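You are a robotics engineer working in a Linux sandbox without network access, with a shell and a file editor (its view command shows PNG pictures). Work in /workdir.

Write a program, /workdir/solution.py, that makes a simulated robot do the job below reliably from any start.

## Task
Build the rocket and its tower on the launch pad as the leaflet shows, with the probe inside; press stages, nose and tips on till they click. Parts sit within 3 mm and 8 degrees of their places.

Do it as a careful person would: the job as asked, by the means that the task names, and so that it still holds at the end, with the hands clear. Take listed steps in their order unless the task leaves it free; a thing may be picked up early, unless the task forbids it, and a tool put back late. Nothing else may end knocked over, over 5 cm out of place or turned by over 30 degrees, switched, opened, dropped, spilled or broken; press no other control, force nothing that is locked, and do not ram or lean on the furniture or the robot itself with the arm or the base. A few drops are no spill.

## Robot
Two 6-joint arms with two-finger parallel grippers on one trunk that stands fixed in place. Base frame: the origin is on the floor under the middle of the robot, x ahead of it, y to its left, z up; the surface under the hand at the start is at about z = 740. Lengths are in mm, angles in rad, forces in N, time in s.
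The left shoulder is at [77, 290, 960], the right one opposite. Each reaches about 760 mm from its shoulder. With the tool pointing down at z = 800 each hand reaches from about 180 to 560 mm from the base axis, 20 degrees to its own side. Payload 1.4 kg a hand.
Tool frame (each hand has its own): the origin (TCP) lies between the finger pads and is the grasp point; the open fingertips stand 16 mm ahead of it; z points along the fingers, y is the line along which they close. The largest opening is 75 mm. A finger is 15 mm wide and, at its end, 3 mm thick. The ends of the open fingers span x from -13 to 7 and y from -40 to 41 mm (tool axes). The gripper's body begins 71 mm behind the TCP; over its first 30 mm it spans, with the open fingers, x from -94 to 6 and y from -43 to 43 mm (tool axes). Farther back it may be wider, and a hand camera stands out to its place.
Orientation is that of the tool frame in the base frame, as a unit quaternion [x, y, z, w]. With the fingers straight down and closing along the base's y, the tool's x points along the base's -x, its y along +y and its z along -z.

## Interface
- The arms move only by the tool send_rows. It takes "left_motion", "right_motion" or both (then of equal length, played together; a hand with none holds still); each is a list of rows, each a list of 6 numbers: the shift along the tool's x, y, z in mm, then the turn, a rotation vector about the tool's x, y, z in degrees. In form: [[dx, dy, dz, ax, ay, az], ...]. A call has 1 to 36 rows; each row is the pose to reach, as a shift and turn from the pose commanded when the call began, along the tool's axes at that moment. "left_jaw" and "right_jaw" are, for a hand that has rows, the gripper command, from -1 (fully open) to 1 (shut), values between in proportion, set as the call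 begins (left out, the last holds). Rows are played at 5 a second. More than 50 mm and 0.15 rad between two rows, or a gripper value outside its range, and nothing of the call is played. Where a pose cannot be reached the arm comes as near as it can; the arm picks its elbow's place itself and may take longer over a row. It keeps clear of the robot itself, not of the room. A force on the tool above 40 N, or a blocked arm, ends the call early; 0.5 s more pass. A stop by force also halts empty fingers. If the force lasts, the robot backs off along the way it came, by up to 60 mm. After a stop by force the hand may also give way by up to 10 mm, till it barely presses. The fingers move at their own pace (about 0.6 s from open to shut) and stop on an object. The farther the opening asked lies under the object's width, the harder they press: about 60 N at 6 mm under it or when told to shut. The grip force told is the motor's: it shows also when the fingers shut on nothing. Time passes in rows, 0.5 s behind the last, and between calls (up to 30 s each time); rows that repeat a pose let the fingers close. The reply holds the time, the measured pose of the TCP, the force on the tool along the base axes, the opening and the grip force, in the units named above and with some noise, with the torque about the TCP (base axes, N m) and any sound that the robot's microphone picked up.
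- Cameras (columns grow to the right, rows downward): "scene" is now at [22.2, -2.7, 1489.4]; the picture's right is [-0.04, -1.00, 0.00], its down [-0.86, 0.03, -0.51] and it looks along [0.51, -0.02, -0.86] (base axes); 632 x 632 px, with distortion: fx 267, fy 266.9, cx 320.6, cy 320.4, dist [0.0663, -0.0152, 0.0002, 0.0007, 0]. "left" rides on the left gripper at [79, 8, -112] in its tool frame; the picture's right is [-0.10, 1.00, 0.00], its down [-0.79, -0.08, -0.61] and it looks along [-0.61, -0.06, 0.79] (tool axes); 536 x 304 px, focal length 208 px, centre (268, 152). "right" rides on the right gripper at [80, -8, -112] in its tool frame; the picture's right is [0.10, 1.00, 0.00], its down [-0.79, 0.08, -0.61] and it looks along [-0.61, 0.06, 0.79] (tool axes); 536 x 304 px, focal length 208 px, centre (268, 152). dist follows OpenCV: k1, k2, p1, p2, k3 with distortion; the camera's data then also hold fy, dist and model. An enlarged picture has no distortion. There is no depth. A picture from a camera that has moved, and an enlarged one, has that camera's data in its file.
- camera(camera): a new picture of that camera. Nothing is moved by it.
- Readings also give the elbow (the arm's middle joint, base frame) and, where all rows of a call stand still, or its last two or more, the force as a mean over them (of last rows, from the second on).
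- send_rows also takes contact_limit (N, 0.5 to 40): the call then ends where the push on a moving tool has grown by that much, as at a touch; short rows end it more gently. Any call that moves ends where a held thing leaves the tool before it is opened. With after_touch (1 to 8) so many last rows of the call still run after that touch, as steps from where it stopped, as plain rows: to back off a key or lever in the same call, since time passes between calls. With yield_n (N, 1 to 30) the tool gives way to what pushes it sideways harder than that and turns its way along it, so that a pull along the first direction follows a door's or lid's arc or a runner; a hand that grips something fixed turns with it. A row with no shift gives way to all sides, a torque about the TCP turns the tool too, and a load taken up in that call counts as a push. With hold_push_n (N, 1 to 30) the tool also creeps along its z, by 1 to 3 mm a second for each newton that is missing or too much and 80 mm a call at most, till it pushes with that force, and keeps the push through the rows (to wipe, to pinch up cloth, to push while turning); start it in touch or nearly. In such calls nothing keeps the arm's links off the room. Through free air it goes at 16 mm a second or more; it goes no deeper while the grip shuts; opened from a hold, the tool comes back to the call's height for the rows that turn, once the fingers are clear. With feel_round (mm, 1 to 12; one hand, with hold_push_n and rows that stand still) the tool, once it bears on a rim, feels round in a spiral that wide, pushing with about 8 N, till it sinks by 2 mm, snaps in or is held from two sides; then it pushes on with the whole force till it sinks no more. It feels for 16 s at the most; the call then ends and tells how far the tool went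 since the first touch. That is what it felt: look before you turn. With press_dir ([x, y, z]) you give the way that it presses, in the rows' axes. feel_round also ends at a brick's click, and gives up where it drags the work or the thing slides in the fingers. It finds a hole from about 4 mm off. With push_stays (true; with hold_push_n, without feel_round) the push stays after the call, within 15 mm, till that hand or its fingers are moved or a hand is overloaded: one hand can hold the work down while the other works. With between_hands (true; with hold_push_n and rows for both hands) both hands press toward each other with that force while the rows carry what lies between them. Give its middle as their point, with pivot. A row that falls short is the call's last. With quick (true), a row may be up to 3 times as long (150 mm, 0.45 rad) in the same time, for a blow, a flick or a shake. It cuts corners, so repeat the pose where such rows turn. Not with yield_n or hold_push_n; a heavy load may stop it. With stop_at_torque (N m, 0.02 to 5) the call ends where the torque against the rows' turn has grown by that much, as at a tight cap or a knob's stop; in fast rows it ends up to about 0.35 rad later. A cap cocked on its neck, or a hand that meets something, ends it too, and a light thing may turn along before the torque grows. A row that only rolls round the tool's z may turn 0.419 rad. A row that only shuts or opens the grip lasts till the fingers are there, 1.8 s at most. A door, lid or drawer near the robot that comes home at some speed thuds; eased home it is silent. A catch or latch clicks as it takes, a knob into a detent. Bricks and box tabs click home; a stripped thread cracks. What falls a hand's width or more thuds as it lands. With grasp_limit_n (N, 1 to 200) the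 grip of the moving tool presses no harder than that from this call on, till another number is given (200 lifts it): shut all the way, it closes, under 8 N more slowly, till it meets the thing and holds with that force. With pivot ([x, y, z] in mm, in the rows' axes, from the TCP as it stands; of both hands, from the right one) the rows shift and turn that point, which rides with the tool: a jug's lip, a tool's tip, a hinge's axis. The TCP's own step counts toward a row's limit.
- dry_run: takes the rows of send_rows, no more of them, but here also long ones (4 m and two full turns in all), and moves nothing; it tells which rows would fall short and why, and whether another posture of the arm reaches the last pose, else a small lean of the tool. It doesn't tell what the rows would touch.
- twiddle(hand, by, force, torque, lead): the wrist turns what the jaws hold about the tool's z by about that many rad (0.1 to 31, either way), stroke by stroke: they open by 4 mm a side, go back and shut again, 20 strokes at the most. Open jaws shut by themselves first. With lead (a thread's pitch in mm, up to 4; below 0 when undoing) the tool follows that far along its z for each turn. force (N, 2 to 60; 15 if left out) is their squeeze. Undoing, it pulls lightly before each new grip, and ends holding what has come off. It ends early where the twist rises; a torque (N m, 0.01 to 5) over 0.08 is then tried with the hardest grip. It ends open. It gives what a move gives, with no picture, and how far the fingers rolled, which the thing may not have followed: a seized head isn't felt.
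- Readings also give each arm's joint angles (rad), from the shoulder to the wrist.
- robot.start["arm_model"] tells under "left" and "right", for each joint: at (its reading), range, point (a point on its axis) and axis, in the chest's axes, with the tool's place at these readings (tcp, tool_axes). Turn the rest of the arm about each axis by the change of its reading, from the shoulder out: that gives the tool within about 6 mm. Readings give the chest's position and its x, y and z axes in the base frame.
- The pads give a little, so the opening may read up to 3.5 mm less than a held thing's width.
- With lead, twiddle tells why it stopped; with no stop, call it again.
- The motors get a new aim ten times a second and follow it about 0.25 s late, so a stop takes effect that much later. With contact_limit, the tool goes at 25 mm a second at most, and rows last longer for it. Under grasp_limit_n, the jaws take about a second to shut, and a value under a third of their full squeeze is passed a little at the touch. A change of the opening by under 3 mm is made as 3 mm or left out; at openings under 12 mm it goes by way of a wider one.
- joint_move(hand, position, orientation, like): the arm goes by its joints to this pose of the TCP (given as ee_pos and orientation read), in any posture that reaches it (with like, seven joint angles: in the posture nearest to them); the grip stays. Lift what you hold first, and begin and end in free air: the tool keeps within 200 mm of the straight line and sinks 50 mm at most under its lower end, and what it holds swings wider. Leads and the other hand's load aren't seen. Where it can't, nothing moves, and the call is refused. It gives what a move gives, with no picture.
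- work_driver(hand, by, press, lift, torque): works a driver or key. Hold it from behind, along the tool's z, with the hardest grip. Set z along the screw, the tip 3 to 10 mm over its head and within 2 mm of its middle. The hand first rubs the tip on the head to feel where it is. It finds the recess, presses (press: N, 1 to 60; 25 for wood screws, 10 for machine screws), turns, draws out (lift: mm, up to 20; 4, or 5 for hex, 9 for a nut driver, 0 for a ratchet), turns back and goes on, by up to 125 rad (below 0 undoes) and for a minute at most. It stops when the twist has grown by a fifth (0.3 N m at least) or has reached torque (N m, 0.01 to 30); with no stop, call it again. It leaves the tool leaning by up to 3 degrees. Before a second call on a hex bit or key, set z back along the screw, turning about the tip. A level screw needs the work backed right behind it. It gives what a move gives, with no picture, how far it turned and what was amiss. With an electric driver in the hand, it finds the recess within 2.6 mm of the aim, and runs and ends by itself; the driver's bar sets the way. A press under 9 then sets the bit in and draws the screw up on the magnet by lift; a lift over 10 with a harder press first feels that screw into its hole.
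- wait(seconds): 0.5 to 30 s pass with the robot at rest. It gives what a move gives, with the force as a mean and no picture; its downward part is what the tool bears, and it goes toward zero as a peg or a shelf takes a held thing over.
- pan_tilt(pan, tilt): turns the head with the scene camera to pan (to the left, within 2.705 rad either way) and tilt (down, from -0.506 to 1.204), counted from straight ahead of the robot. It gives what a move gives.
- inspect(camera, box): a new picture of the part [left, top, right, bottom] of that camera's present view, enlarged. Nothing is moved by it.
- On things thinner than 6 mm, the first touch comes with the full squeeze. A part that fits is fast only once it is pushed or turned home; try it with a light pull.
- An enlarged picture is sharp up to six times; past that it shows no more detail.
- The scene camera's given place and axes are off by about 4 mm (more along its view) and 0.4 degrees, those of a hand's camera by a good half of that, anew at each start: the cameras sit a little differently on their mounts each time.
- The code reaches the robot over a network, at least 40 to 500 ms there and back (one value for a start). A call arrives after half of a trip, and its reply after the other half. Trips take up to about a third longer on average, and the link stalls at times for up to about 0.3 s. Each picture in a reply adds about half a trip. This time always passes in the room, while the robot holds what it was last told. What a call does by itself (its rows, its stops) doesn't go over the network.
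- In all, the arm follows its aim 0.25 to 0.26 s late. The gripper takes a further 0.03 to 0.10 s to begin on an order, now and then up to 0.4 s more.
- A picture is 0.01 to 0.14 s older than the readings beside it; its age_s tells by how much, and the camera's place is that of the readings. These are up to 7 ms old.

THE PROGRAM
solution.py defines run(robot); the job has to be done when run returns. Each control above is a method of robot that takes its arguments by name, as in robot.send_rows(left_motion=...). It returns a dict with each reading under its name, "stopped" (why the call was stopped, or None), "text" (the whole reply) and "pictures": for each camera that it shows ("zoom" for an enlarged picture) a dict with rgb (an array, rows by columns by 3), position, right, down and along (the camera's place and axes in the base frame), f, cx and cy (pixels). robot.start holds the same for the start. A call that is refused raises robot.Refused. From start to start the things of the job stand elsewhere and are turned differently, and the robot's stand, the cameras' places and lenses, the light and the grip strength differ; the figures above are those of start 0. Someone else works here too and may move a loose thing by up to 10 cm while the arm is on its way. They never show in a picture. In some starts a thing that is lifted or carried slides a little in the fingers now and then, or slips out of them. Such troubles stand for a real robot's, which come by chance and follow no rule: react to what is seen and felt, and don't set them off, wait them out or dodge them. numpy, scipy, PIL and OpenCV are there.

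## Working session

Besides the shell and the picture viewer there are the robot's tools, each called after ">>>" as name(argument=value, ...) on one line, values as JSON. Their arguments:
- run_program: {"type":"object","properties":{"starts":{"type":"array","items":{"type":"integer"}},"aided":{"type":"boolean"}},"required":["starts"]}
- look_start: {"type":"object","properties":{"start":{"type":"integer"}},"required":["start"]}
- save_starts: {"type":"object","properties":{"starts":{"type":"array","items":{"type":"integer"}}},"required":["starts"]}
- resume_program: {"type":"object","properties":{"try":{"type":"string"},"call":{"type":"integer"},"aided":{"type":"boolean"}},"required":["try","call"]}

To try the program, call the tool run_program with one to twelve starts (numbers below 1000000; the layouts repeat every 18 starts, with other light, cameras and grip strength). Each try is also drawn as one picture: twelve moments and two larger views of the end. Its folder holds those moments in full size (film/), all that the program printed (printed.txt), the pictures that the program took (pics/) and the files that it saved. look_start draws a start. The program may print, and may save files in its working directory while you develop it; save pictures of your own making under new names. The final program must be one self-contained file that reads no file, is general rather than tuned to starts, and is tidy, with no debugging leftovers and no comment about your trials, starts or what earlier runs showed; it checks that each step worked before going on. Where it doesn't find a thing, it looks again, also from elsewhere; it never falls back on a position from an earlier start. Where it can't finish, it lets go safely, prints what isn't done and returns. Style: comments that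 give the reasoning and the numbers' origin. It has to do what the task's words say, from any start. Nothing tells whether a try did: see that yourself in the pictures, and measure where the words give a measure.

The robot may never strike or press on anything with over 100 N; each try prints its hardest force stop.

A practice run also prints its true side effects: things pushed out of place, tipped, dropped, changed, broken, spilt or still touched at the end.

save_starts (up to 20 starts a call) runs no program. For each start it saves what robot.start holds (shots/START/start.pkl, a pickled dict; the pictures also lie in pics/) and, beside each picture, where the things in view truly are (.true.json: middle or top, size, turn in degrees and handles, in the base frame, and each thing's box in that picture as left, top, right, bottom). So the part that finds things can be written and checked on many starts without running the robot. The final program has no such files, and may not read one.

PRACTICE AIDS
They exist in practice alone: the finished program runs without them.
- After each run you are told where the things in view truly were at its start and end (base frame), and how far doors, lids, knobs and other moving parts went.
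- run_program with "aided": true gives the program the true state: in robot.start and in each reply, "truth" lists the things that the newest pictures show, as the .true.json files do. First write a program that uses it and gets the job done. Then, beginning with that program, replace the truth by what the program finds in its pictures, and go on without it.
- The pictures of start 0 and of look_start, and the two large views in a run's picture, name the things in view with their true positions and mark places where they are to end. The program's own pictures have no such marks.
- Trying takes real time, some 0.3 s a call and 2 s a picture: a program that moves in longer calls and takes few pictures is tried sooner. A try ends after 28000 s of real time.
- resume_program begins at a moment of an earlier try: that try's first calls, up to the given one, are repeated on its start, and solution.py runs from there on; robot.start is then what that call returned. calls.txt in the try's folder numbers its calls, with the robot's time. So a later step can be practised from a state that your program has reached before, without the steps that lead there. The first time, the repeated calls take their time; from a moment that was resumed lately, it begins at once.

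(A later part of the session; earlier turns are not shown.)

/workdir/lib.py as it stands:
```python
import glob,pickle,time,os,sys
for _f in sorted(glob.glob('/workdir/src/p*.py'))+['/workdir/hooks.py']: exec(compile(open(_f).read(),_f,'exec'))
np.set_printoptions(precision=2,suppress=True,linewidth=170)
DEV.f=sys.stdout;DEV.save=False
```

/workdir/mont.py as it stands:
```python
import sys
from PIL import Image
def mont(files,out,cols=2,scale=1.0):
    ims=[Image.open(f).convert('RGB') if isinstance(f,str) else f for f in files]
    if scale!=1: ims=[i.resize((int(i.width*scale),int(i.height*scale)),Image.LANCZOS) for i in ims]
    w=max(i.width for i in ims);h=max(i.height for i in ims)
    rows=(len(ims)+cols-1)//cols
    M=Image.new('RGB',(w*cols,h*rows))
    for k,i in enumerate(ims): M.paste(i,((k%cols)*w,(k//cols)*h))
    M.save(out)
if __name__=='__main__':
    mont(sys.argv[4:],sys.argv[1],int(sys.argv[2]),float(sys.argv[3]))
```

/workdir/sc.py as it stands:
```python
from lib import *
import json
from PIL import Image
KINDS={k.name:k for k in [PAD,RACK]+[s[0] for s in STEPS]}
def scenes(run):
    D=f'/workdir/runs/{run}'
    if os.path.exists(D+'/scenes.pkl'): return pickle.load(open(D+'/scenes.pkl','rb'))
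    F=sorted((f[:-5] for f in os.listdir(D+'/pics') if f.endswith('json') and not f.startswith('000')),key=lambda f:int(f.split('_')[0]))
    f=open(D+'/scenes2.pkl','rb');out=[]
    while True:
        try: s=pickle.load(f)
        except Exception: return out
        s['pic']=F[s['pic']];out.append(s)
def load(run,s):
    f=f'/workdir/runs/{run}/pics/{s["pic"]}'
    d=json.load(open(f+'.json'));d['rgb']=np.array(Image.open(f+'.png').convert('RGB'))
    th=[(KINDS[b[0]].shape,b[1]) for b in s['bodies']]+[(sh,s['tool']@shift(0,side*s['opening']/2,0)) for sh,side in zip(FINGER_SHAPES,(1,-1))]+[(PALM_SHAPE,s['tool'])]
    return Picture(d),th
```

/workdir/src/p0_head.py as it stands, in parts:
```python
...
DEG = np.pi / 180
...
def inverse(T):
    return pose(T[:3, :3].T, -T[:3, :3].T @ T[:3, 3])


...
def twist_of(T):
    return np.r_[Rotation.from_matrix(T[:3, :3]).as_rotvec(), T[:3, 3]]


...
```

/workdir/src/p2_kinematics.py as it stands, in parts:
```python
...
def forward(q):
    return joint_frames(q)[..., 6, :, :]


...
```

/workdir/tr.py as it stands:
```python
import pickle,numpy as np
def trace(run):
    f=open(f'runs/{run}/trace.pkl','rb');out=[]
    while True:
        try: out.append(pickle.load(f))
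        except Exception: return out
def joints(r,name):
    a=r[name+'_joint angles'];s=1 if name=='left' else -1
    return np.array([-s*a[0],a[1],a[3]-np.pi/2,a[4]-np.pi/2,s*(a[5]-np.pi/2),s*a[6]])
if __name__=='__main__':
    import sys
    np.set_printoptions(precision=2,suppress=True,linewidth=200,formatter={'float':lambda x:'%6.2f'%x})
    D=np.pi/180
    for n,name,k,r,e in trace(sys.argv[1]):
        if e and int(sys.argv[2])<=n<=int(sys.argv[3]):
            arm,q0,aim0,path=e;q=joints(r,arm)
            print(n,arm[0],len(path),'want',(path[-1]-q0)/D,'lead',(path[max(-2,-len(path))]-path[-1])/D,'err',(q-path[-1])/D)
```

View /workdir/tmp/m.png

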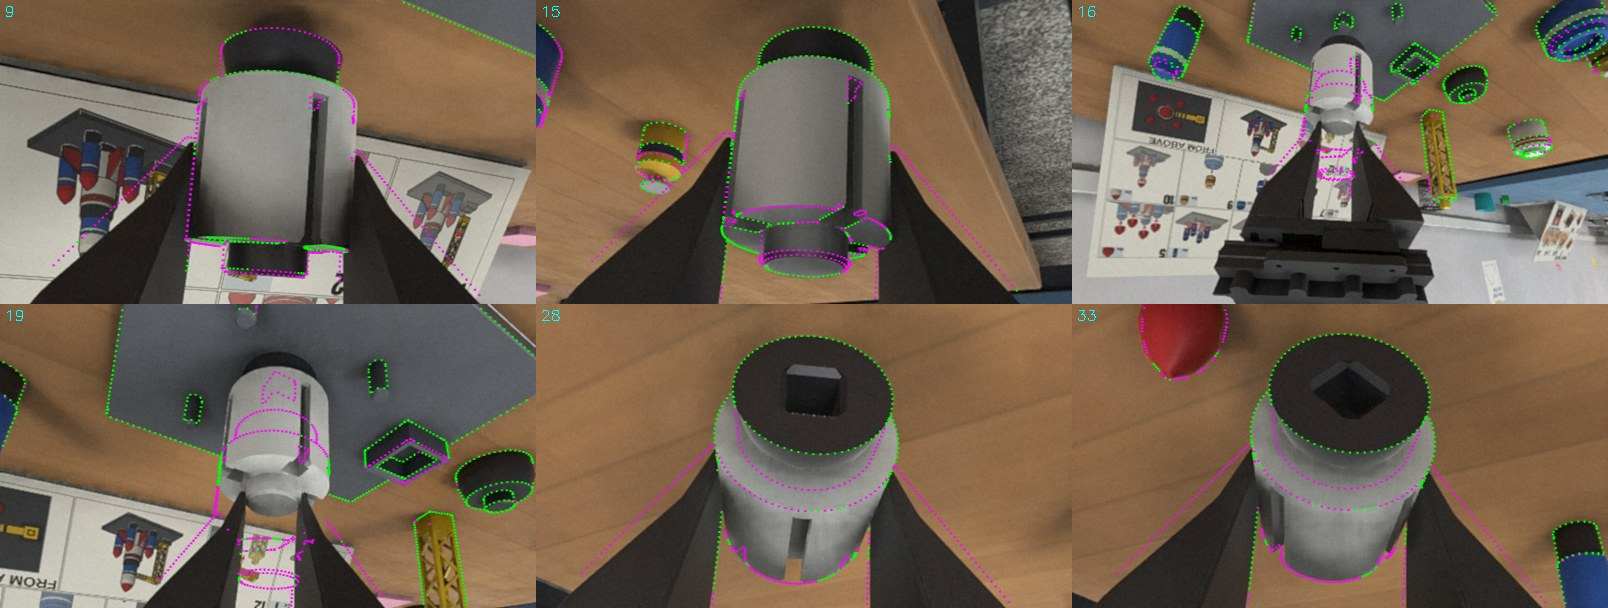

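```bash
cd /workdir && grep -v "found\|pic \|travel" runs/024_start5/log.txt | sed 's/  */ /g' | cut -c1-150 | tail -22; python3 - <<'E'
from lib import *
from tr import *
for n,name,k,r,e in trace('024_start5'):
    if n>=122:
        t=[t for t in r.get('truth',[]) if 'tail' in t['name']] if 'truth' in r else ''
        if name in('send_rows',) and r['stopped']: print(n,name,len(k.get('right_motion',[])),r['clock'],r['right_ee_pos'],r['right_gripper_width'],(r['stopped'] or '')[:60])
        elif t: print(n,name,[(x['centre'],x['tilt']) for x in t])
E
```

```text
!! SETBACK the tail is not in the hand
== step 0 pick tail right cost 12.15 lean 22 at [ 546. -464. 772.] table short 0.0 t 216 call 112
 gripped 47.1 after 1 [-0.54 0.56 -0.14 -0.29 -0.86 -0.97]
 lifted True [ 0.02 -0.13 -0.04 -0.16 0.25 -0.25] 47.1
== step 0 deliver tail right cost 11.73 lean 23 at [ 350. -560. 773.] table short 0.0 t 229 call 120
 put down [ 0.09 0.32 0.17 -0.22 0.27 0.47] [-0.4, -0.7, 2.8]
== step 0 pick tail right cost 5.86 lean -30 at [ 357. -555. 772.] seat short 0 t 244 call 129
 gripped 47.1 after 1 [-0.35 0.27 -0. -0.83 -0.56 -0.48]
 lifted True [ 0.14 -0. -0.16 -0.19 0.19 -0.07] 47.1
== step 0 deliver tail right cost 1.85 lean 60 at [ 559. -127. 796.] seat short 0 t 254 call 137
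 hover [ 0.21 -1.32 0.34 4.39 3.21] 2.4 False
 hover [ 0.11 -1.24 0.42 3.67 3.19] 2.42 True
 hover [-0.51 -0.33 -0.32 1.43 0.02] 3.17 False
 hover [-0.44 0.11 -0.37 0.18 0.18] 4.34 False
 hover [-0.54 0.14 -0.33 -0.14 -0.16] 4.75 True
 landed [-1.03 0.35 11.53] [0.4 0.06 0.41] F [-0.3, -0.9, -0.7]
 slide 4 [-1. 1.38 6.74] [ 0.26 -0.11 0.52] F [1.6, 0.7, 2.3]
 slide 4 [-0.81 0.87 0.9 ] [ 0.09 -0.09 0.41] F [0.7, 0.5, 2.2]
 slide 4 [ 0.03 -1.07 -0.57] [ 0.06 -0.14 0.21] F [1.1, -0.3, 2.3]
 slid [ 0.66 0.75 -0.06] [ 0.06 -0.34 0.27] F [0.2, -0.4, 2.0]
 left [-0.15 -0.11 0.07] [ 0.08 -0.05 -1. ] F [-0.5, -0.4, -0.9]
end 289
122 camera [([347.0, -559.0, 791.0], 90)]
123 inspect [([347.0, -559.0, 791.0], 90)]
124 send_rows [([347.0, -559.0, 769.0], 90)]
125 send_rows [([348.0, -559.0, 764.0], 90)]
126 send_rows [([348.0, -559.0, 764.0], 90)]
127 send_rows [([348.0, -559.0, 764.0], 90)]
128 send_rows [([348.0, -559.0, 764.0], 90)]
129 inspect [([348.0, -559.0, 764.0], 90)]
130 send_rows [([348.0, -559.0, 764.0], 90)]
131 camera [([348.0, -559.0, 764.0], 90)]
132 send_rows [([348.0, -559.0, 764.0], 90)]
133 inspect [([348.0, -559.0, 764.0], 90)]
134 send_rows [([348.0, -559.0, 764.0], 90)]
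135 send_rows [([348.0, -559.0, 764.0], 90)]
136 send_rows [([351.0, -561.0, 790.0], 89)]
137 inspect [([351.0, -561.0, 789.0], 89)]
138 send_rows [([555.0, -123.0, 816.0], 1)]
139 camera [([555.0, -123.0, 816.0], 1)]
140 inspect [([555.0, -123.0, 816.0], 1)]
141 send_rows [([557.0, -122.0, 803.0], 1)]
142 inspect [([557.0, -122.0, 803.0], 1)]
143 send_rows [([560.0, -119.0, 804.0], 0)]
144 send_rows [([561.0, -119.0, 805.0], 1)]
145 inspect [([561.0, -119.0, 805.0], 1)]
146 send_rows [([559.0, -120.0, 799.0], 0)]
147 send_rows [([560.0, -119.0, 794.0], 0)]
148 send_rows [([560.0, -119.0, 789.0], 0)]
149 send_rows [([560.0, -119.0, 787.0], 0)]
150 send_rows [([560.0, -119.0, 787.0], 0)]
151 inspect [([560.0, -119.0, 787.0], 0)]
152 send_rows [([560.0, -119.0, 787.0], 0)]
153 send_rows [([560.0, -119.0, 787.0], 0)]
154 send_rows [([560.0, -119.0, 787.0], 0)]
155 inspect [([560.0, -119.0, 787.0], 0)]
156 send_rows [([560.0, -119.0, 787.0], 0)]
```

View /workdir/runs/024_start5/film.png

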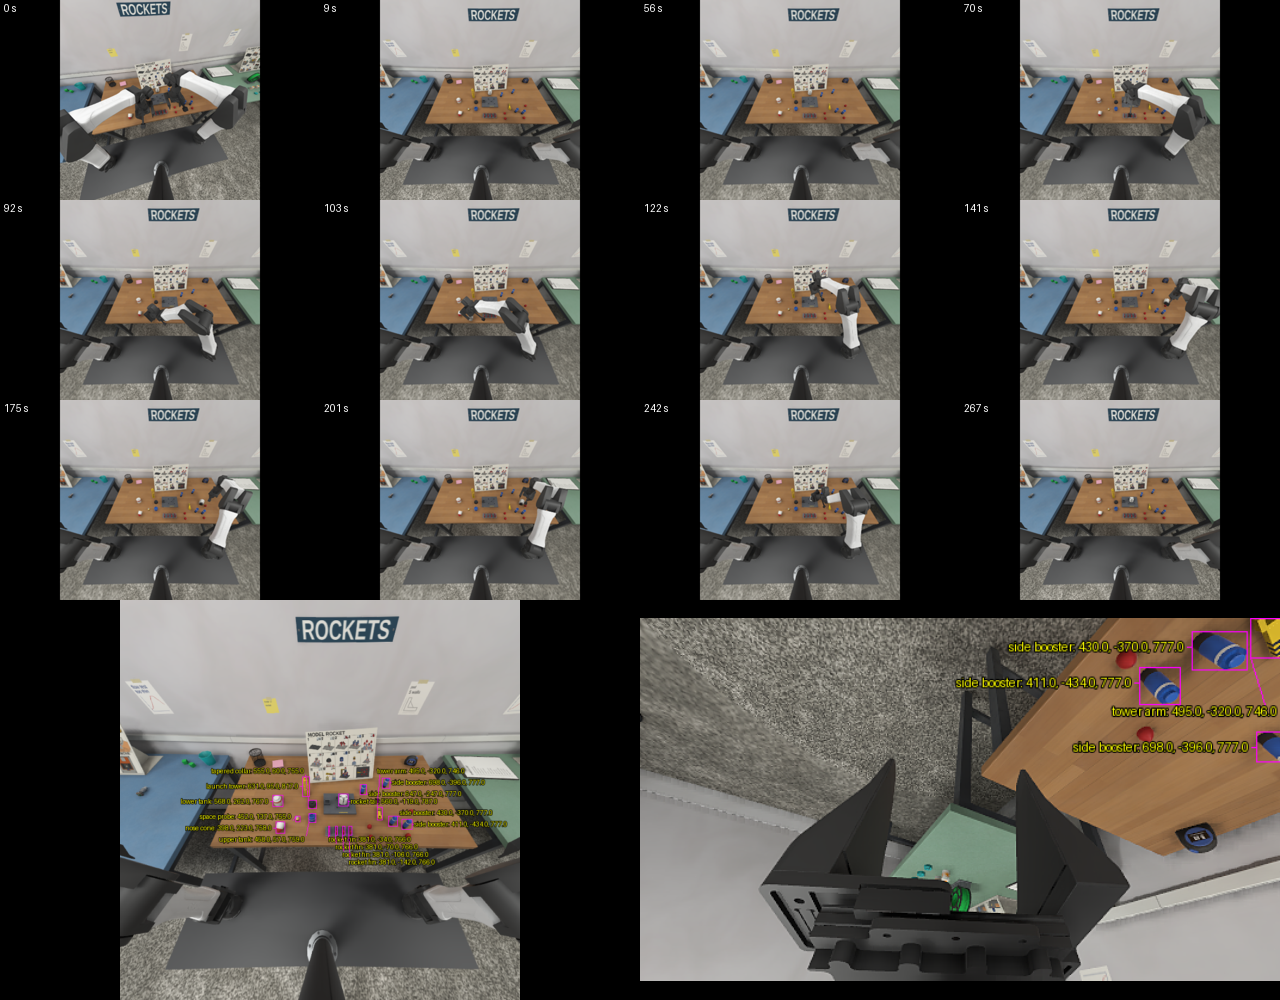

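```bash
cd /workdir && for s in 1 2 3; do echo "--- $s"; grep -A14 "== step 1[67] pick" runs/024_start$s/log.txt | grep -v "travel\|orient\|pic err" | sed 's/  */ /g; s/ pic \([0-9]*\) .* \(probe:[^ ]*\|nosee:[^ ]*\).*/ pic \1 \2/' | cut -c1-110 | head -19; done; echo; grep -A9 "== step 15 pick upper tank left cost 2.98" runs/024_start3/log.txt | cut -c1-250;  grep -A75 "== step 15 deliver upper" runs/024_start3/log.txt | grep -v "pic\|hover\|##" | sed 's/  */ /g' | cut -c1-100
```

```text
--- 1
== step 16 pick probe left cost 1.68 lean 30 at [313. 293. 768.] seat short 0 t 1469 call 617
 pic 173 probe:104/0.70/0.6
 pic 174 probe:208/0.50/0.3
 gripped 20.5 after 0 [-0.42 -0.33 -0.15 0.64 -2.31 -0.52]
 pic 175 probe:167/0.52/1.3
 lifted True [-0.22 -1.2 0.12 -0.73 -0.01 0.61] 20.5
== step 16 deliver probe left cost 1.0 lean 28 at [452. -62. 939.] seat short 0 t 1480 call 624
 pic 176 probe:89/0.65/0.1
--
== step 17 pick nose left cost 13.14 lean 45 at [572. -45. 768.] table short 0.0 t 1531 call 647
 pic 182 nosee:64/0.52/2.8
 pic 183 nosee:147/0.41/1.4
!! SETBACK the nose is not between the fingers
 pic 184 nosee:68/0.36/0.3
Traceback (most recent call last):
 File "solution.py", line 2279, in run
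 job.build();job.finish()
 ~~~~~~~~~^^
 File "solution.py", line 2202, in build
--- 2
== step 16 pick probe left cost 1.94 lean 37 at [564. 376. 767.] seat short 0 t 1445 call 617
 pic 165 nosee:130/0.74/1.2
 pic 166 probe:191/0.38/0.6
!! SETBACK the probe is not between the fingers
 pic 167 nosee:134/0.86/0.8
== step 16 pick probe left cost 2.04 lean 45 at [564. 373. 767.] seat short 0 t 1457 call 624
 pic 168 nosee:103/0.85/0.5
 pic 169 probe:203/0.32/0.8
!! SETBACK the probe is not between the fingers
 pic 170 nosee:110/0.82/1.3
== step 16 pick probe left cost 2.12 lean 45 at [564. 379. 767.] seat short 0 t 1463 call 630
 pic 171 nosee:102/0.79/0.6
 pic 172 probe:191/0.37/0.5
!! SETBACK the probe is not between the fingers
 pic 173 nosee:126/0.79/1.1
== step 16 pick probe left cost 2.3 lean 45 at [566. 371. 767.] seat short 0 t 1470 call 636
 pic 174 nosee:89/0.81/0.4
 pic 175 probe:208/0.39/0.7
!! SETBACK the probe is not between the fingers
--- 3
== step 16 pick probe right cost 1.15 lean 30 at [408. 127. 768.] seat short 0 t 1586 call 639
 pic 168 nosee:39/0.97/0.3
 pic 169 probe:204/0.52/0.3
 gripped 20.7 after 5 [-0.09 0.75 -0.18 3.4 1.29 4.6 ]
 pic 170 probe:158/0.44/1.5
 lifted False [-0. -0. -0. 0. 0. -0.] 20.7
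== step 16 deliver probe right cost 10.28 lean 30 at [346. 133. 764.] table short 0.0 t 1608 call 654
 pic 171 probe:82/0.58/0.9
--
== step 16 pick probe right cost 1.11 lean 30 at [344. 137. 768.] seat short 0 t 1621 call 663
 pic 174 nosee:63/0.97/0.5
 pic 175 probe:204/0.50/1.0
 gripped 20.7 after 5 [ 0.11 1.02 -0.03 3.65 0.31 2.28]
 pic 176 probe:165/0.46/1.2
 lifted True [-0.07 -0.72 0.04 -0.91 -0.02 0.55] 20.7
== step 16 deliver probe right cost 7.24 lean 31 at [347. 135. 766.] table short 0.0 t 1635 call 676
 pic 177 probe:93/0.67/0.2
--
== step 16 pick probe right cost 1.11 lean 30 at [345. 140. 768.] seat short 0 t 1647 call 685

== step 15 pick upper tank left cost 2.98 lean 53 at [620. 186. 761.] seat short 0 t 1268 call 574
    travel 61 [ 43  59  66  80 102 127 153 174 174 174 174 174 174 174 174 174 174 174 174 174 174 174 174 174 174 174 174 174 174 174 138]
    ## 575 send_rows right hand out of reach, approached as far as the arm can: row 20 (row 20: joint 4 at its end (1 is at the shoulder); short by 12.0 mm and 0.035 rad)
!! SETBACK the right arm was stopped on its way
!! SETBACK the right arm did not get where it was sent
!! SETBACK the right arm did not get where it was sent
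      pic 158 
== step 15 pick upper tank left cost 4.89 lean 53 at [623. 187. 761.] seat short 0 t 1275 call 581
    travel 17 [174 174 174 174 174 174 174 174 138]
    travel 71 [158 174 174 174 174 174 174 174 174 174 174 174 174 174 174 174 174 174 174 174 174 174 174 174 174 174 174 174 174 171 129  96  69  39  30  27]
== step 15 deliver upper tank left cost 2.03 lean 54 at [501. -63. 896.] seat short 0 t 1297 call 59
 travel 59 [ 28 28 26 46 57 54 53 57 63 70 79 89 101 112 125 139 154 160 164 171 174 174 174 174 174
 landed [-0.12 0.6 5.56] [0.57 0.79 0.03] F [-1.0, 0.5, -0.9]
 slide 4 [-0.71 1.32 0.61] [0.58 0.78 0.02] F [0.7, -0.1, 2.7]
 slid [-0.63 0.48 1.66] [ 0.57 0.56 -0.01] F [0.2, 0.3, 1.3]
 press 12 [ 0.35 0.17 -2.51] [ 0.28 0.26 -0.08] F [-2.0, 1.5, 12.4]
 !! stopped in row 7 (left hand): the arm was blocked; the commanded pose is now the measured one
 press 16 [ 3.44 -3.35 2.32] [-0.94 -1.17 -0.1 ] F [0.0, 0.1, 0.8]
 !! stopped in row 25 (left hand): the arm was blocked; the commanded pose is now the measured one
 !! stopped in row 4 (left hand): the arm was blocked; the commanded pose is now the measured one
 press 20 [ 5.48 -5.19 3.09] [-1.09 -1.53 0.07] F [-0.6, 0.2, 0.9]
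 !! stopped in row 26 (left hand): the arm was blocked; the commanded pose is now the measured one
 !! stopped in row 4 (left hand): the arm was blocked; the commanded pose is now the measured one
 press 24 [ 4.08 -2.5 2.2 ] [-1.04 -1.28 0.03] F [-0.7, 0.3, 1.2]
 !! stopped in row 25 (left hand): the arm was blocked; the commanded pose is now the measured one
 !! stopped in row 4 (left hand): the arm was blocked; the commanded pose is now the measured one
 press 28 [ 1.23 -1.57 1.8 ] [-1.83 -2.01 -0.16] F [-1.6, 1.0, 2.2]
 !! stopped in row 25 (left hand): the arm was blocked; the commanded pose is now the measured one
 !! stopped in row 4 (left hand): the arm was blocked; the commanded pose is now the measured one
 press 33 [ 2.34 -0.76 1.79] [-1.62 -1.93 -0.34] F [-1.4, 0.6, 0.8]
 !! stopped in row 25 (left hand): the arm was blocked; the commanded pose is now the measured one
 !! stopped in row 5 (left hand): the arm was blocked; the commanded pose is now the measured one
 press 38 [ 0.63 -2.19 1.19] [-1.66 -1.79 -0.31] F [1.9, -1.9, 2.0]
 !! stopped in row 24 (left hand): the arm was blocked; the commanded pose is now the measured one
 !! heard: snap
 !! stopped in row 5 (left hand): the arm was blocked; the commanded pose is now the measured one
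 press 43 [-1.93 0.72 -0.39] [-1.65 -1.89 -0.05] F [1.9, -0.5, 3.4]
 left [ 0.04 -0.05 -0.1 ] [0.11 0.11 0.02] F [-1.1, 0.6, 0.0]
 travel 69 [ 44 62 65 76 97 101 105 113 116 125 141 161 174 174 174 174 174 174 174 174 174 174 174 
 travel 77 [159 174 174 174 174 174 174 174 174 174 174 174 174 174 174 174 174 174 174 174 174 174 
 gripped 20.7 after 5 [-0.09 0.75 -0.18 3.4 1.29 4.6 ]
 lifted False [-0. -0. -0. 0. 0. -0.] 20.7
== step 16 deliver probe right cost 10.28 lean 30 at [346. 133. 764.] table short 0.0 t 1608 call 65
 travel 14 [50 66 71 72 72 72 53]
 put down [ 0.31 -0.37 0.49 -2.12 2.2 -0.46] [2.3, 2.3, 1.4]
 travel 7 [41 60 63 27]
```

```bash
cd /workdir && python3 - <<'E'
from lib import *
from tr import *
for run in ('024_start2','024_start3'):
  for n,name,k,r,e in trace(run):
    if e and name=='send_rows':
        arm,q0,a0,path=e;lag=(path-q0)/DEG;i=np.abs(lag).max(1).argmax()
        tw=twist_of(inverse(forward(q0))@forward(path[i]))
        F=np.linalg.norm(r[arm+'_contact_force']);end=(path[-1]-joints(r,arm))/DEG
        if r['stopped'] or (np.abs(end).max()>9.3): print(run[-1],n,len(path),lag[i].round(1),'off',round(np.linalg.norm(tw[3:])),'ang',round(np.linalg.norm(tw[:3])/DEG,1),'F',round(F),'endlag',np.abs(end).max().round(1),(r['stopped'] or '')[10:18],'snap' in r['text'],(q0/DEG).round() if n in(609,610) else '')
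  if run[-1]=='3':
    for n,name,k,r,e in trace(run):
      if 574<=n<=581 and name!='camera': print(n,name,(joints(r,'right')/DEG).round(),e and (e[3][[0,len(e[3])//2,-1]]/DEG).round().tolist(),r['right_ee_pos'])
E
python3 mont.py tmp/m.png 3 1 runs/024_start1/ov/174.jpg runs/024_start2/ov/166.jpg runs/024_start3/ov/170.jpg runs/024_start1/ov/182.jpg runs/024_start1/ov/183.jpg runs/024_start1/ov/178.jpg
```

```text
2 437 7 [ 0.1 10.2  5.1  8.7  0.6 -0.1] off 163 ang 24.0 F 6 endlag 10.6  row 7 ( False 
2 440 3 [ 0.1 11.9  6.2 10.2  0.8 -0.1] off 191 ang 28.3 F 7 endlag 12.2  row 3 ( True 
2 511 6 [ 0.1 10.4  5.5  7.1 -0.6 -0.1] off 149 ang 23.0 F 27 endlag 9.3  True 
3 393 6 [-0.1 10.6  6.2  6.4 -0.2 -0. ] off 156 ang 23.2 F 26 endlag 9.6  True 
3 529 6 [ 0.1  9.6  4.9  7.4 -4.1  0.1] off 147 ang 22.2 F 23 endlag 9.5  False 
3 530 6 [ 0.  11.1  5.4  8.1 -4.9  0.3] off 166 ang 25.0 F 7 endlag 11.2  row 6 ( False 
3 533 3 [-0.  13.2  7.3 10.  -5.9  0.3] off 202 ang 30.9 F 6 endlag 13.4  row 3 ( True 
3 575 27 [-95.5 -36.2  -5.3  50.5  -4.2  -5.2] off 631 ang 102.4 F 4 endlag 26.7  False 
3 609 7 [-0.1  6.3  4.2  9.1  0.1  0. ] off 126 ang 19.6 F 4 endlag 11.3  row 7 ( False [-39.  36.   2. -92.  -2.   1.]
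3 611 25 [-0.   7.4  4.3 12.8  0.  -0. ] off 150 ang 24.4 F 4 endlag 12.9  row 25  False 
3 613 4 [ 0.   8.1  4.9 14.2 -0.  -0.1] off 167 ang 27.2 F 5 endlag 13.7  row 4 ( False 
3 615 26 [ 0.1  7.   4.8 13.1 -0.3 -0. ] off 153 ang 24.9 F 5 endlag 13.0  row 26  False 
3 617 4 [-0.1  9.6  6.2 16.6 -0.2 -0. ] off 198 ang 32.4 F 5 endlag 16.0  row 4 ( False 
3 619 25 [-0.1  7.4  4.  13.2 -0.  -0. ] off 150 ang 24.6 F 4 endlag 12.9  row 25  False 
3 621 4 [-0.1 11.5  7.  18.3 -0.  -0.1] off 224 ang 36.7 F 5 endlag 20.7  row 4 ( False 
3 623 25 [-0.   8.2  1.7 16.   0.2 -0.1] off 148 ang 25.8 F 4 endlag 13.4  row 25  False 
3 625 4 [-0.  13.5  8.5 21.2  0.2  0. ] off 261 ang 43.1 F 6 endlag 22.9  row 4 ( False 
3 627 25 [-0.2  8.1  2.  15.5  0.4  0.3] off 148 ang 25.6 F 3 endlag 13.5  row 25  False 
3 629 5 [-0.2 15.4 10.  24.   0.3  0.2] off 296 ang 49.5 F 4 endlag 25.4  row 5 ( False 
3 631 24 [ 0.1  8.1  2.  15.5  0.3  0. ] off 148 ang 25.6 F 4 endlag 13.4  row 24  False 
3 633 5 [-0.1 17.6 11.2 26.5  0.1 -0. ] off 327 ang 55.2 F 7 endlag 29.2  row 5 ( True Traceback (most recent call last):
  File "<stdin>", line 12, in <module>
  File "/workdir/tr.py", line 8, in joints
    a=r[name+'_joint angles'];s=1 if name=='left' else -1
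      ~^^^^^^^^^^^^^^^^^^^^^^
KeyError: 'right_joint angles'
```

View /workdir/tmp/m.png

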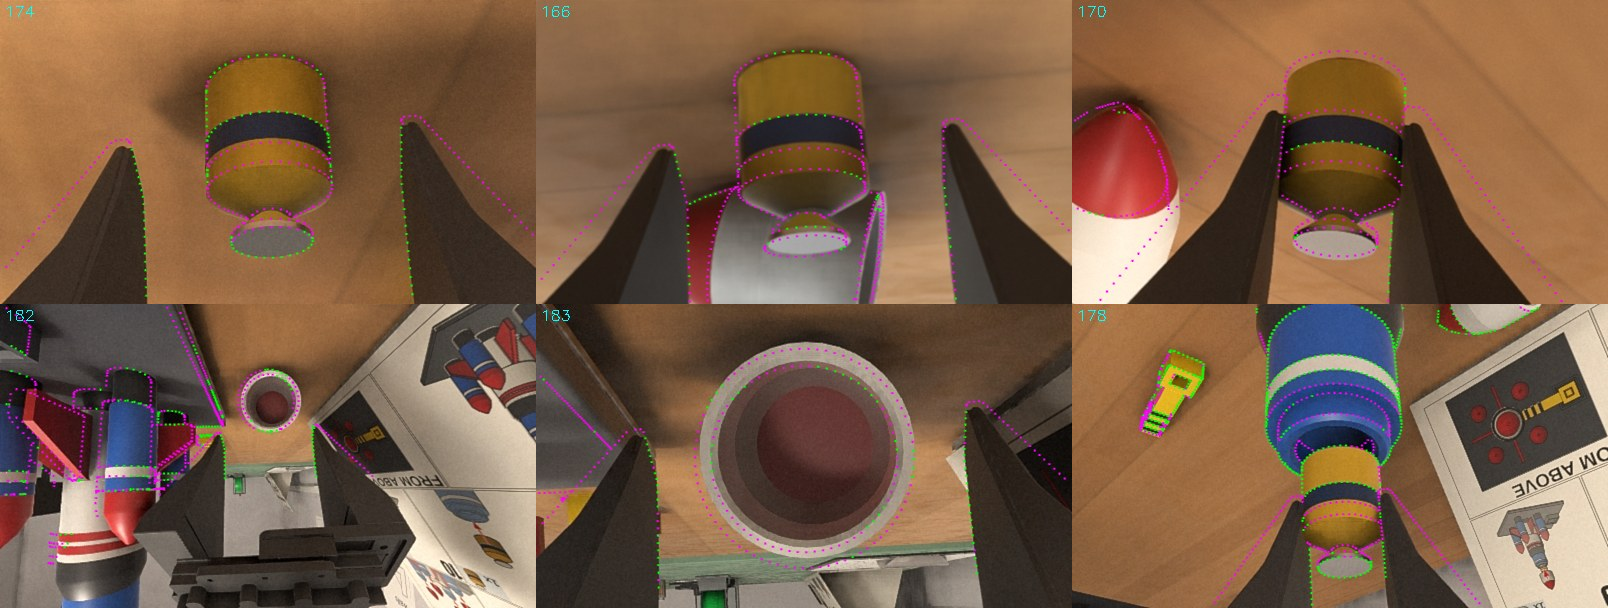

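```bash
cd /workdir && for s in 1 2 3; do grep "== step.*deliver\|press\|snap" runs/024_start$s/log.txt | awk '/== step/{n=$5;l=$0;sub(/.*lean /,"",l);sub(/ .*/,"",l)} /snap/{f=1} /press/&&f{printf "%s(%s):%s ",n,l,$2;f=0}'; echo; done; OMP_NUM_THREADS=1 python3 turnfit.py 024_start1,024_start2,024_start3 probe; python3 - <<'E'
from sc import *
ims=[]
for run,n in(('024_start1',183),('024_start1',174),('024_start3',170)):
    s=[s for s in scenes(run) if s['n']==n][0];p,th=load(run,s);print(p.f)
    c={183:(270,150),174:(268,150),170:(268,150)}[n];ims.append(cv2.resize(p.rgb[c[1]-125:c[1]+125,c[0]-125:c[0]+125],None,fx=2,fy=2,interpolation=cv2.INTER_CUBIC))
Image.fromarray((255*(np.hstack(ims).clip(0,255)/255)**.7).astype('u1')).save('tmp/m.png')
E
```

```text
tip(24):12 tip(24):20 tip(21):24 tip(30):12 lower(30):28 collar(30):24 upper(30):24 
tip(37):16 tip(37):28 tip(29):24 tip(30):28 lower(37):20 collar(36):20 upper(36):20 
tip(30):28 tip(22):24 tip(22):28 tip(23):24 lower(37):33 collar(31):28 upper(54):43 
probe 30 met 0.47
probe 30 met 0.51
probe 30 met 0.6
   r   0.0 ->   0.00 +-0.70   z   0.0 ->   0.00 +-0.70
   r  11.0 ->  10.99 +-0.02   z   0.0 ->   0.00 +-0.01
   r  11.0 ->  11.01 +-0.02   z  11.5 ->  11.47 +-0.06
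   r  11.0 ->  11.01 +-0.02   z  17.4 ->  16.62 +-0.07
   r  11.0 ->  11.00 +-0.02   z  21.0 ->  21.37 +-0.19
   r   3.3 ->   3.58 +-0.29   z  26.0 ->  25.53 +-0.16
   r   7.0 ->   6.88 +-0.11   z  29.5 ->  29.51 +-0.16
   r   7.0 ->   7.07 +-0.04   z  31.0 ->  30.82 +-0.07
   r   0.0 ->   0.00 +-0.70   z  31.0 ->  30.82 +-0.70
727.8
833.1
833.1
```

View /workdir/tmp/m.png

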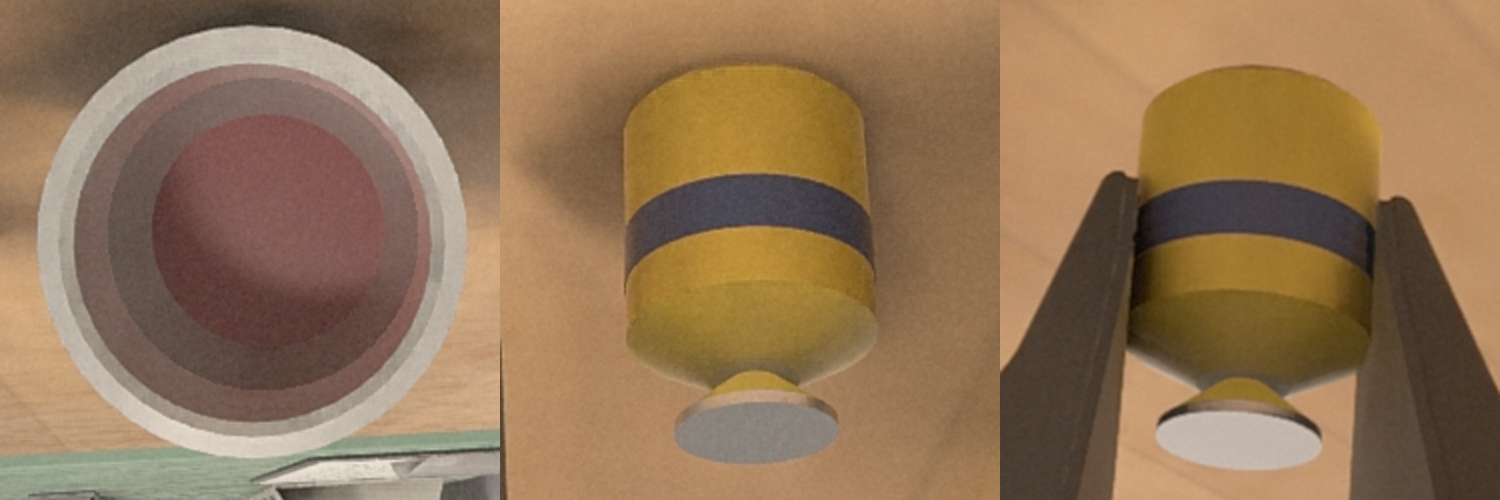

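```bash
cd /workdir && ls && wc -l src/*.py hooks.py body.py && ls runs | tail -5 && cat body.py && cat hooks.py
```

```text
__pycache__
bak
body.py
bundle.py
dev.py
dims.py
ed.py
exp1.py
exp2.py
exp3.py
exp4.py
exp5.py
hooks.py
kin.py
kin_test.py
lib.py
mk.sh
mk2.sh
mont.py
pics
plot.py
replay.py
runs
sc.py
shots
solution.py
src
start0
t1.py
t10.py
t11.py
t2.py
t20.py
t21.py
t22.py
t23.py
t24.py
t25.py
t26.py
t27.py
t28.py
t29.py
t3.py
t30.py
t31.py
t32.py
t33.py
t34.py
t35.py
t36.py
t37.py
t4.py
t5.py
t6.py
t7.py
t8.py
t9.py
tiles
tmp
tools.py
tr.py
truth.py
turnfit.py
v.sh
    77 src/p0_head.py
   161 src/p1_shapes.py
   119 src/p2_kinematics.py
   145 src/p3_edges.py
   192 src/p4_parts.py
   175 src/p5_belief.py
   271 src/p6_arm.py
   196 src/p7_plan.py
   196 src/p8_find.py
   258 src/p8b_scene.py
   428 src/p9_job.py
    57 hooks.py
     7 body.py
  2282 total
023_start0
024_start1
024_start2
024_start3
024_start5
def run(robot):
    job=Job(Spy(robot))
    try:
        job.build();job.finish()
    except Exception:
        DEV.log(traceback.format_exc());raise
    DEV.log('end',DEV.clock())
import pickle,time,os,traceback
from PIL import Image
class Dev:
    n=0;t0=time.time();f=None;save=True;plans=0;last=None
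    def log(s,*a):
        if s.f is None: s.f=open('log.txt','w');np.set_printoptions(precision=2,suppress=True,linewidth=190)
        print(*[round(float(x),2) if isinstance(x,(float,np.floating)) else x for x in a],file=s.f,flush=True)
    def clock(s): return round(time.time()-s.t0)
    def reply(s,arm,r):
        if arm.name+'_contact_force' in r: s.last=r
        for l in r['text'].split('\n'):
            if l.startswith(('heard','stopped')): s.log('    !!',l)
    def force(s,arm): return s.last[arm.name+'_contact_force']
    def plan(s,plan,tiles):
        s.plans+=1
        if s.plans==1: pickle.dump([dict(rgb=t.rgb.astype('u1'),f=t.f,cx=t.centre[0]+.5,cy=t.centre[1]+.5,position=t.given[:3,3],right=t.given[:3,0],down=t.given[:3,1],along=t.given[:3,2]) for t in tiles],open('tiles.pkl','wb'))
    def observed(s,job,pic,camera,bodies):
        s.n+=1
        s.log('      pic',s.n,' '.join('%s:%d/%.2f/%.1f'%(b.kind.name[:4]+b.kind.name[-1],*b.last) for b in bodies if getattr(b,'last',(0,))[0]))
        truth=getattr(job.robot,'truth',None)
        if truth:
            for b in bodies[-1:]:
                if getattr(b,'last',(0,))[0] and len(bodies)<25:
                    c=apply(b.world(),b.kind.shape.centre)
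                    t=min(truth,key=lambda t:np.linalg.norm(c-t['centre']))
                    if np.linalg.norm(c-t['centre'])<15: s.log('      pic err',b.kind.name,c-t['centre'],'tilt',np.degrees(np.arccos(min(b.world()[2,2],1))),t['tilt'])
        if not s.save: return
        arm=camera.parent
        if arm and not np.abs(pic.turn-np.eye(4)).any():
            pickle.dump(dict(n=s.n,pic=s.pics,cam=camera.world()@pic.turn,tool=arm.world(),opening=arm.opening,bodies=[(b.kind.name,b.world(),b.built,b is arm.held,getattr(b,'last',None) if b in bodies else None) for b in job.bodies()]),s.sf);s.sf.flush()
        th=job.things(camera.parent);E=Edges(pic,camera.world()@pic.turn,th,range(len(th)))
        im=pic.rgb.clip(0,255).astype('u1').copy()
        if len(E.pixel):
            off,st=E.match(2.5)
            for p,o,t in zip(E.pixel,off,st): cv2.circle(im,tuple(np.round(p*4).astype(int).tolist()),2,(0,255,0) if t>.2 and abs(o)<1.3 else (255,0,255),-1,cv2.LINE_AA,2)
        cv2.putText(im,str(s.n),(4,16),0,.5,(0,255,255))
        os.makedirs('ov',exist_ok=True);Image.fromarray(im).save('ov/%03d.jpg'%s.n,quality=88)
DEV=Dev()
class Spy:
    """Wraps the robot; keeps a trace of all calls and logs unusual reply lines."""
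    STD=('clock','left_','right_','chest','head pan','left joints allow','right joints allow','heard','stopped','stops so far')
    def __init__(s,robot):
        s._r=robot;s.start=robot.start;s.Refused=robot.Refused;s.n=0;s.f=open('trace.pkl','wb');DEV.sf=open('scenes2.pkl','wb');DEV.pics=-1;s.truth=None
    def __getattr__(s,name):
        fn=getattr(s._r,name)
        def call(**k):
            r=fn(**k);s.n+=1
            if 'truth' in r: s.truth=r['truth']
            odd=[l for l in r['text'].split('\n') if l.strip() and not l.startswith(s.STD)]
            if name in('camera','inspect'): DEV.pics+=1
            else:
                for l in odd: DEV.log('    ##',s.n,name,l[:260])
            pickle.dump((s.n,name,k,{a:b for a,b in r.items() if a!='pictures'},DEV.extra),s.f);s.f.flush();DEV.extra=None
            DEV.calls=s.n
            return r
        return call
DEV.extra=None;DEV.calls=0
```

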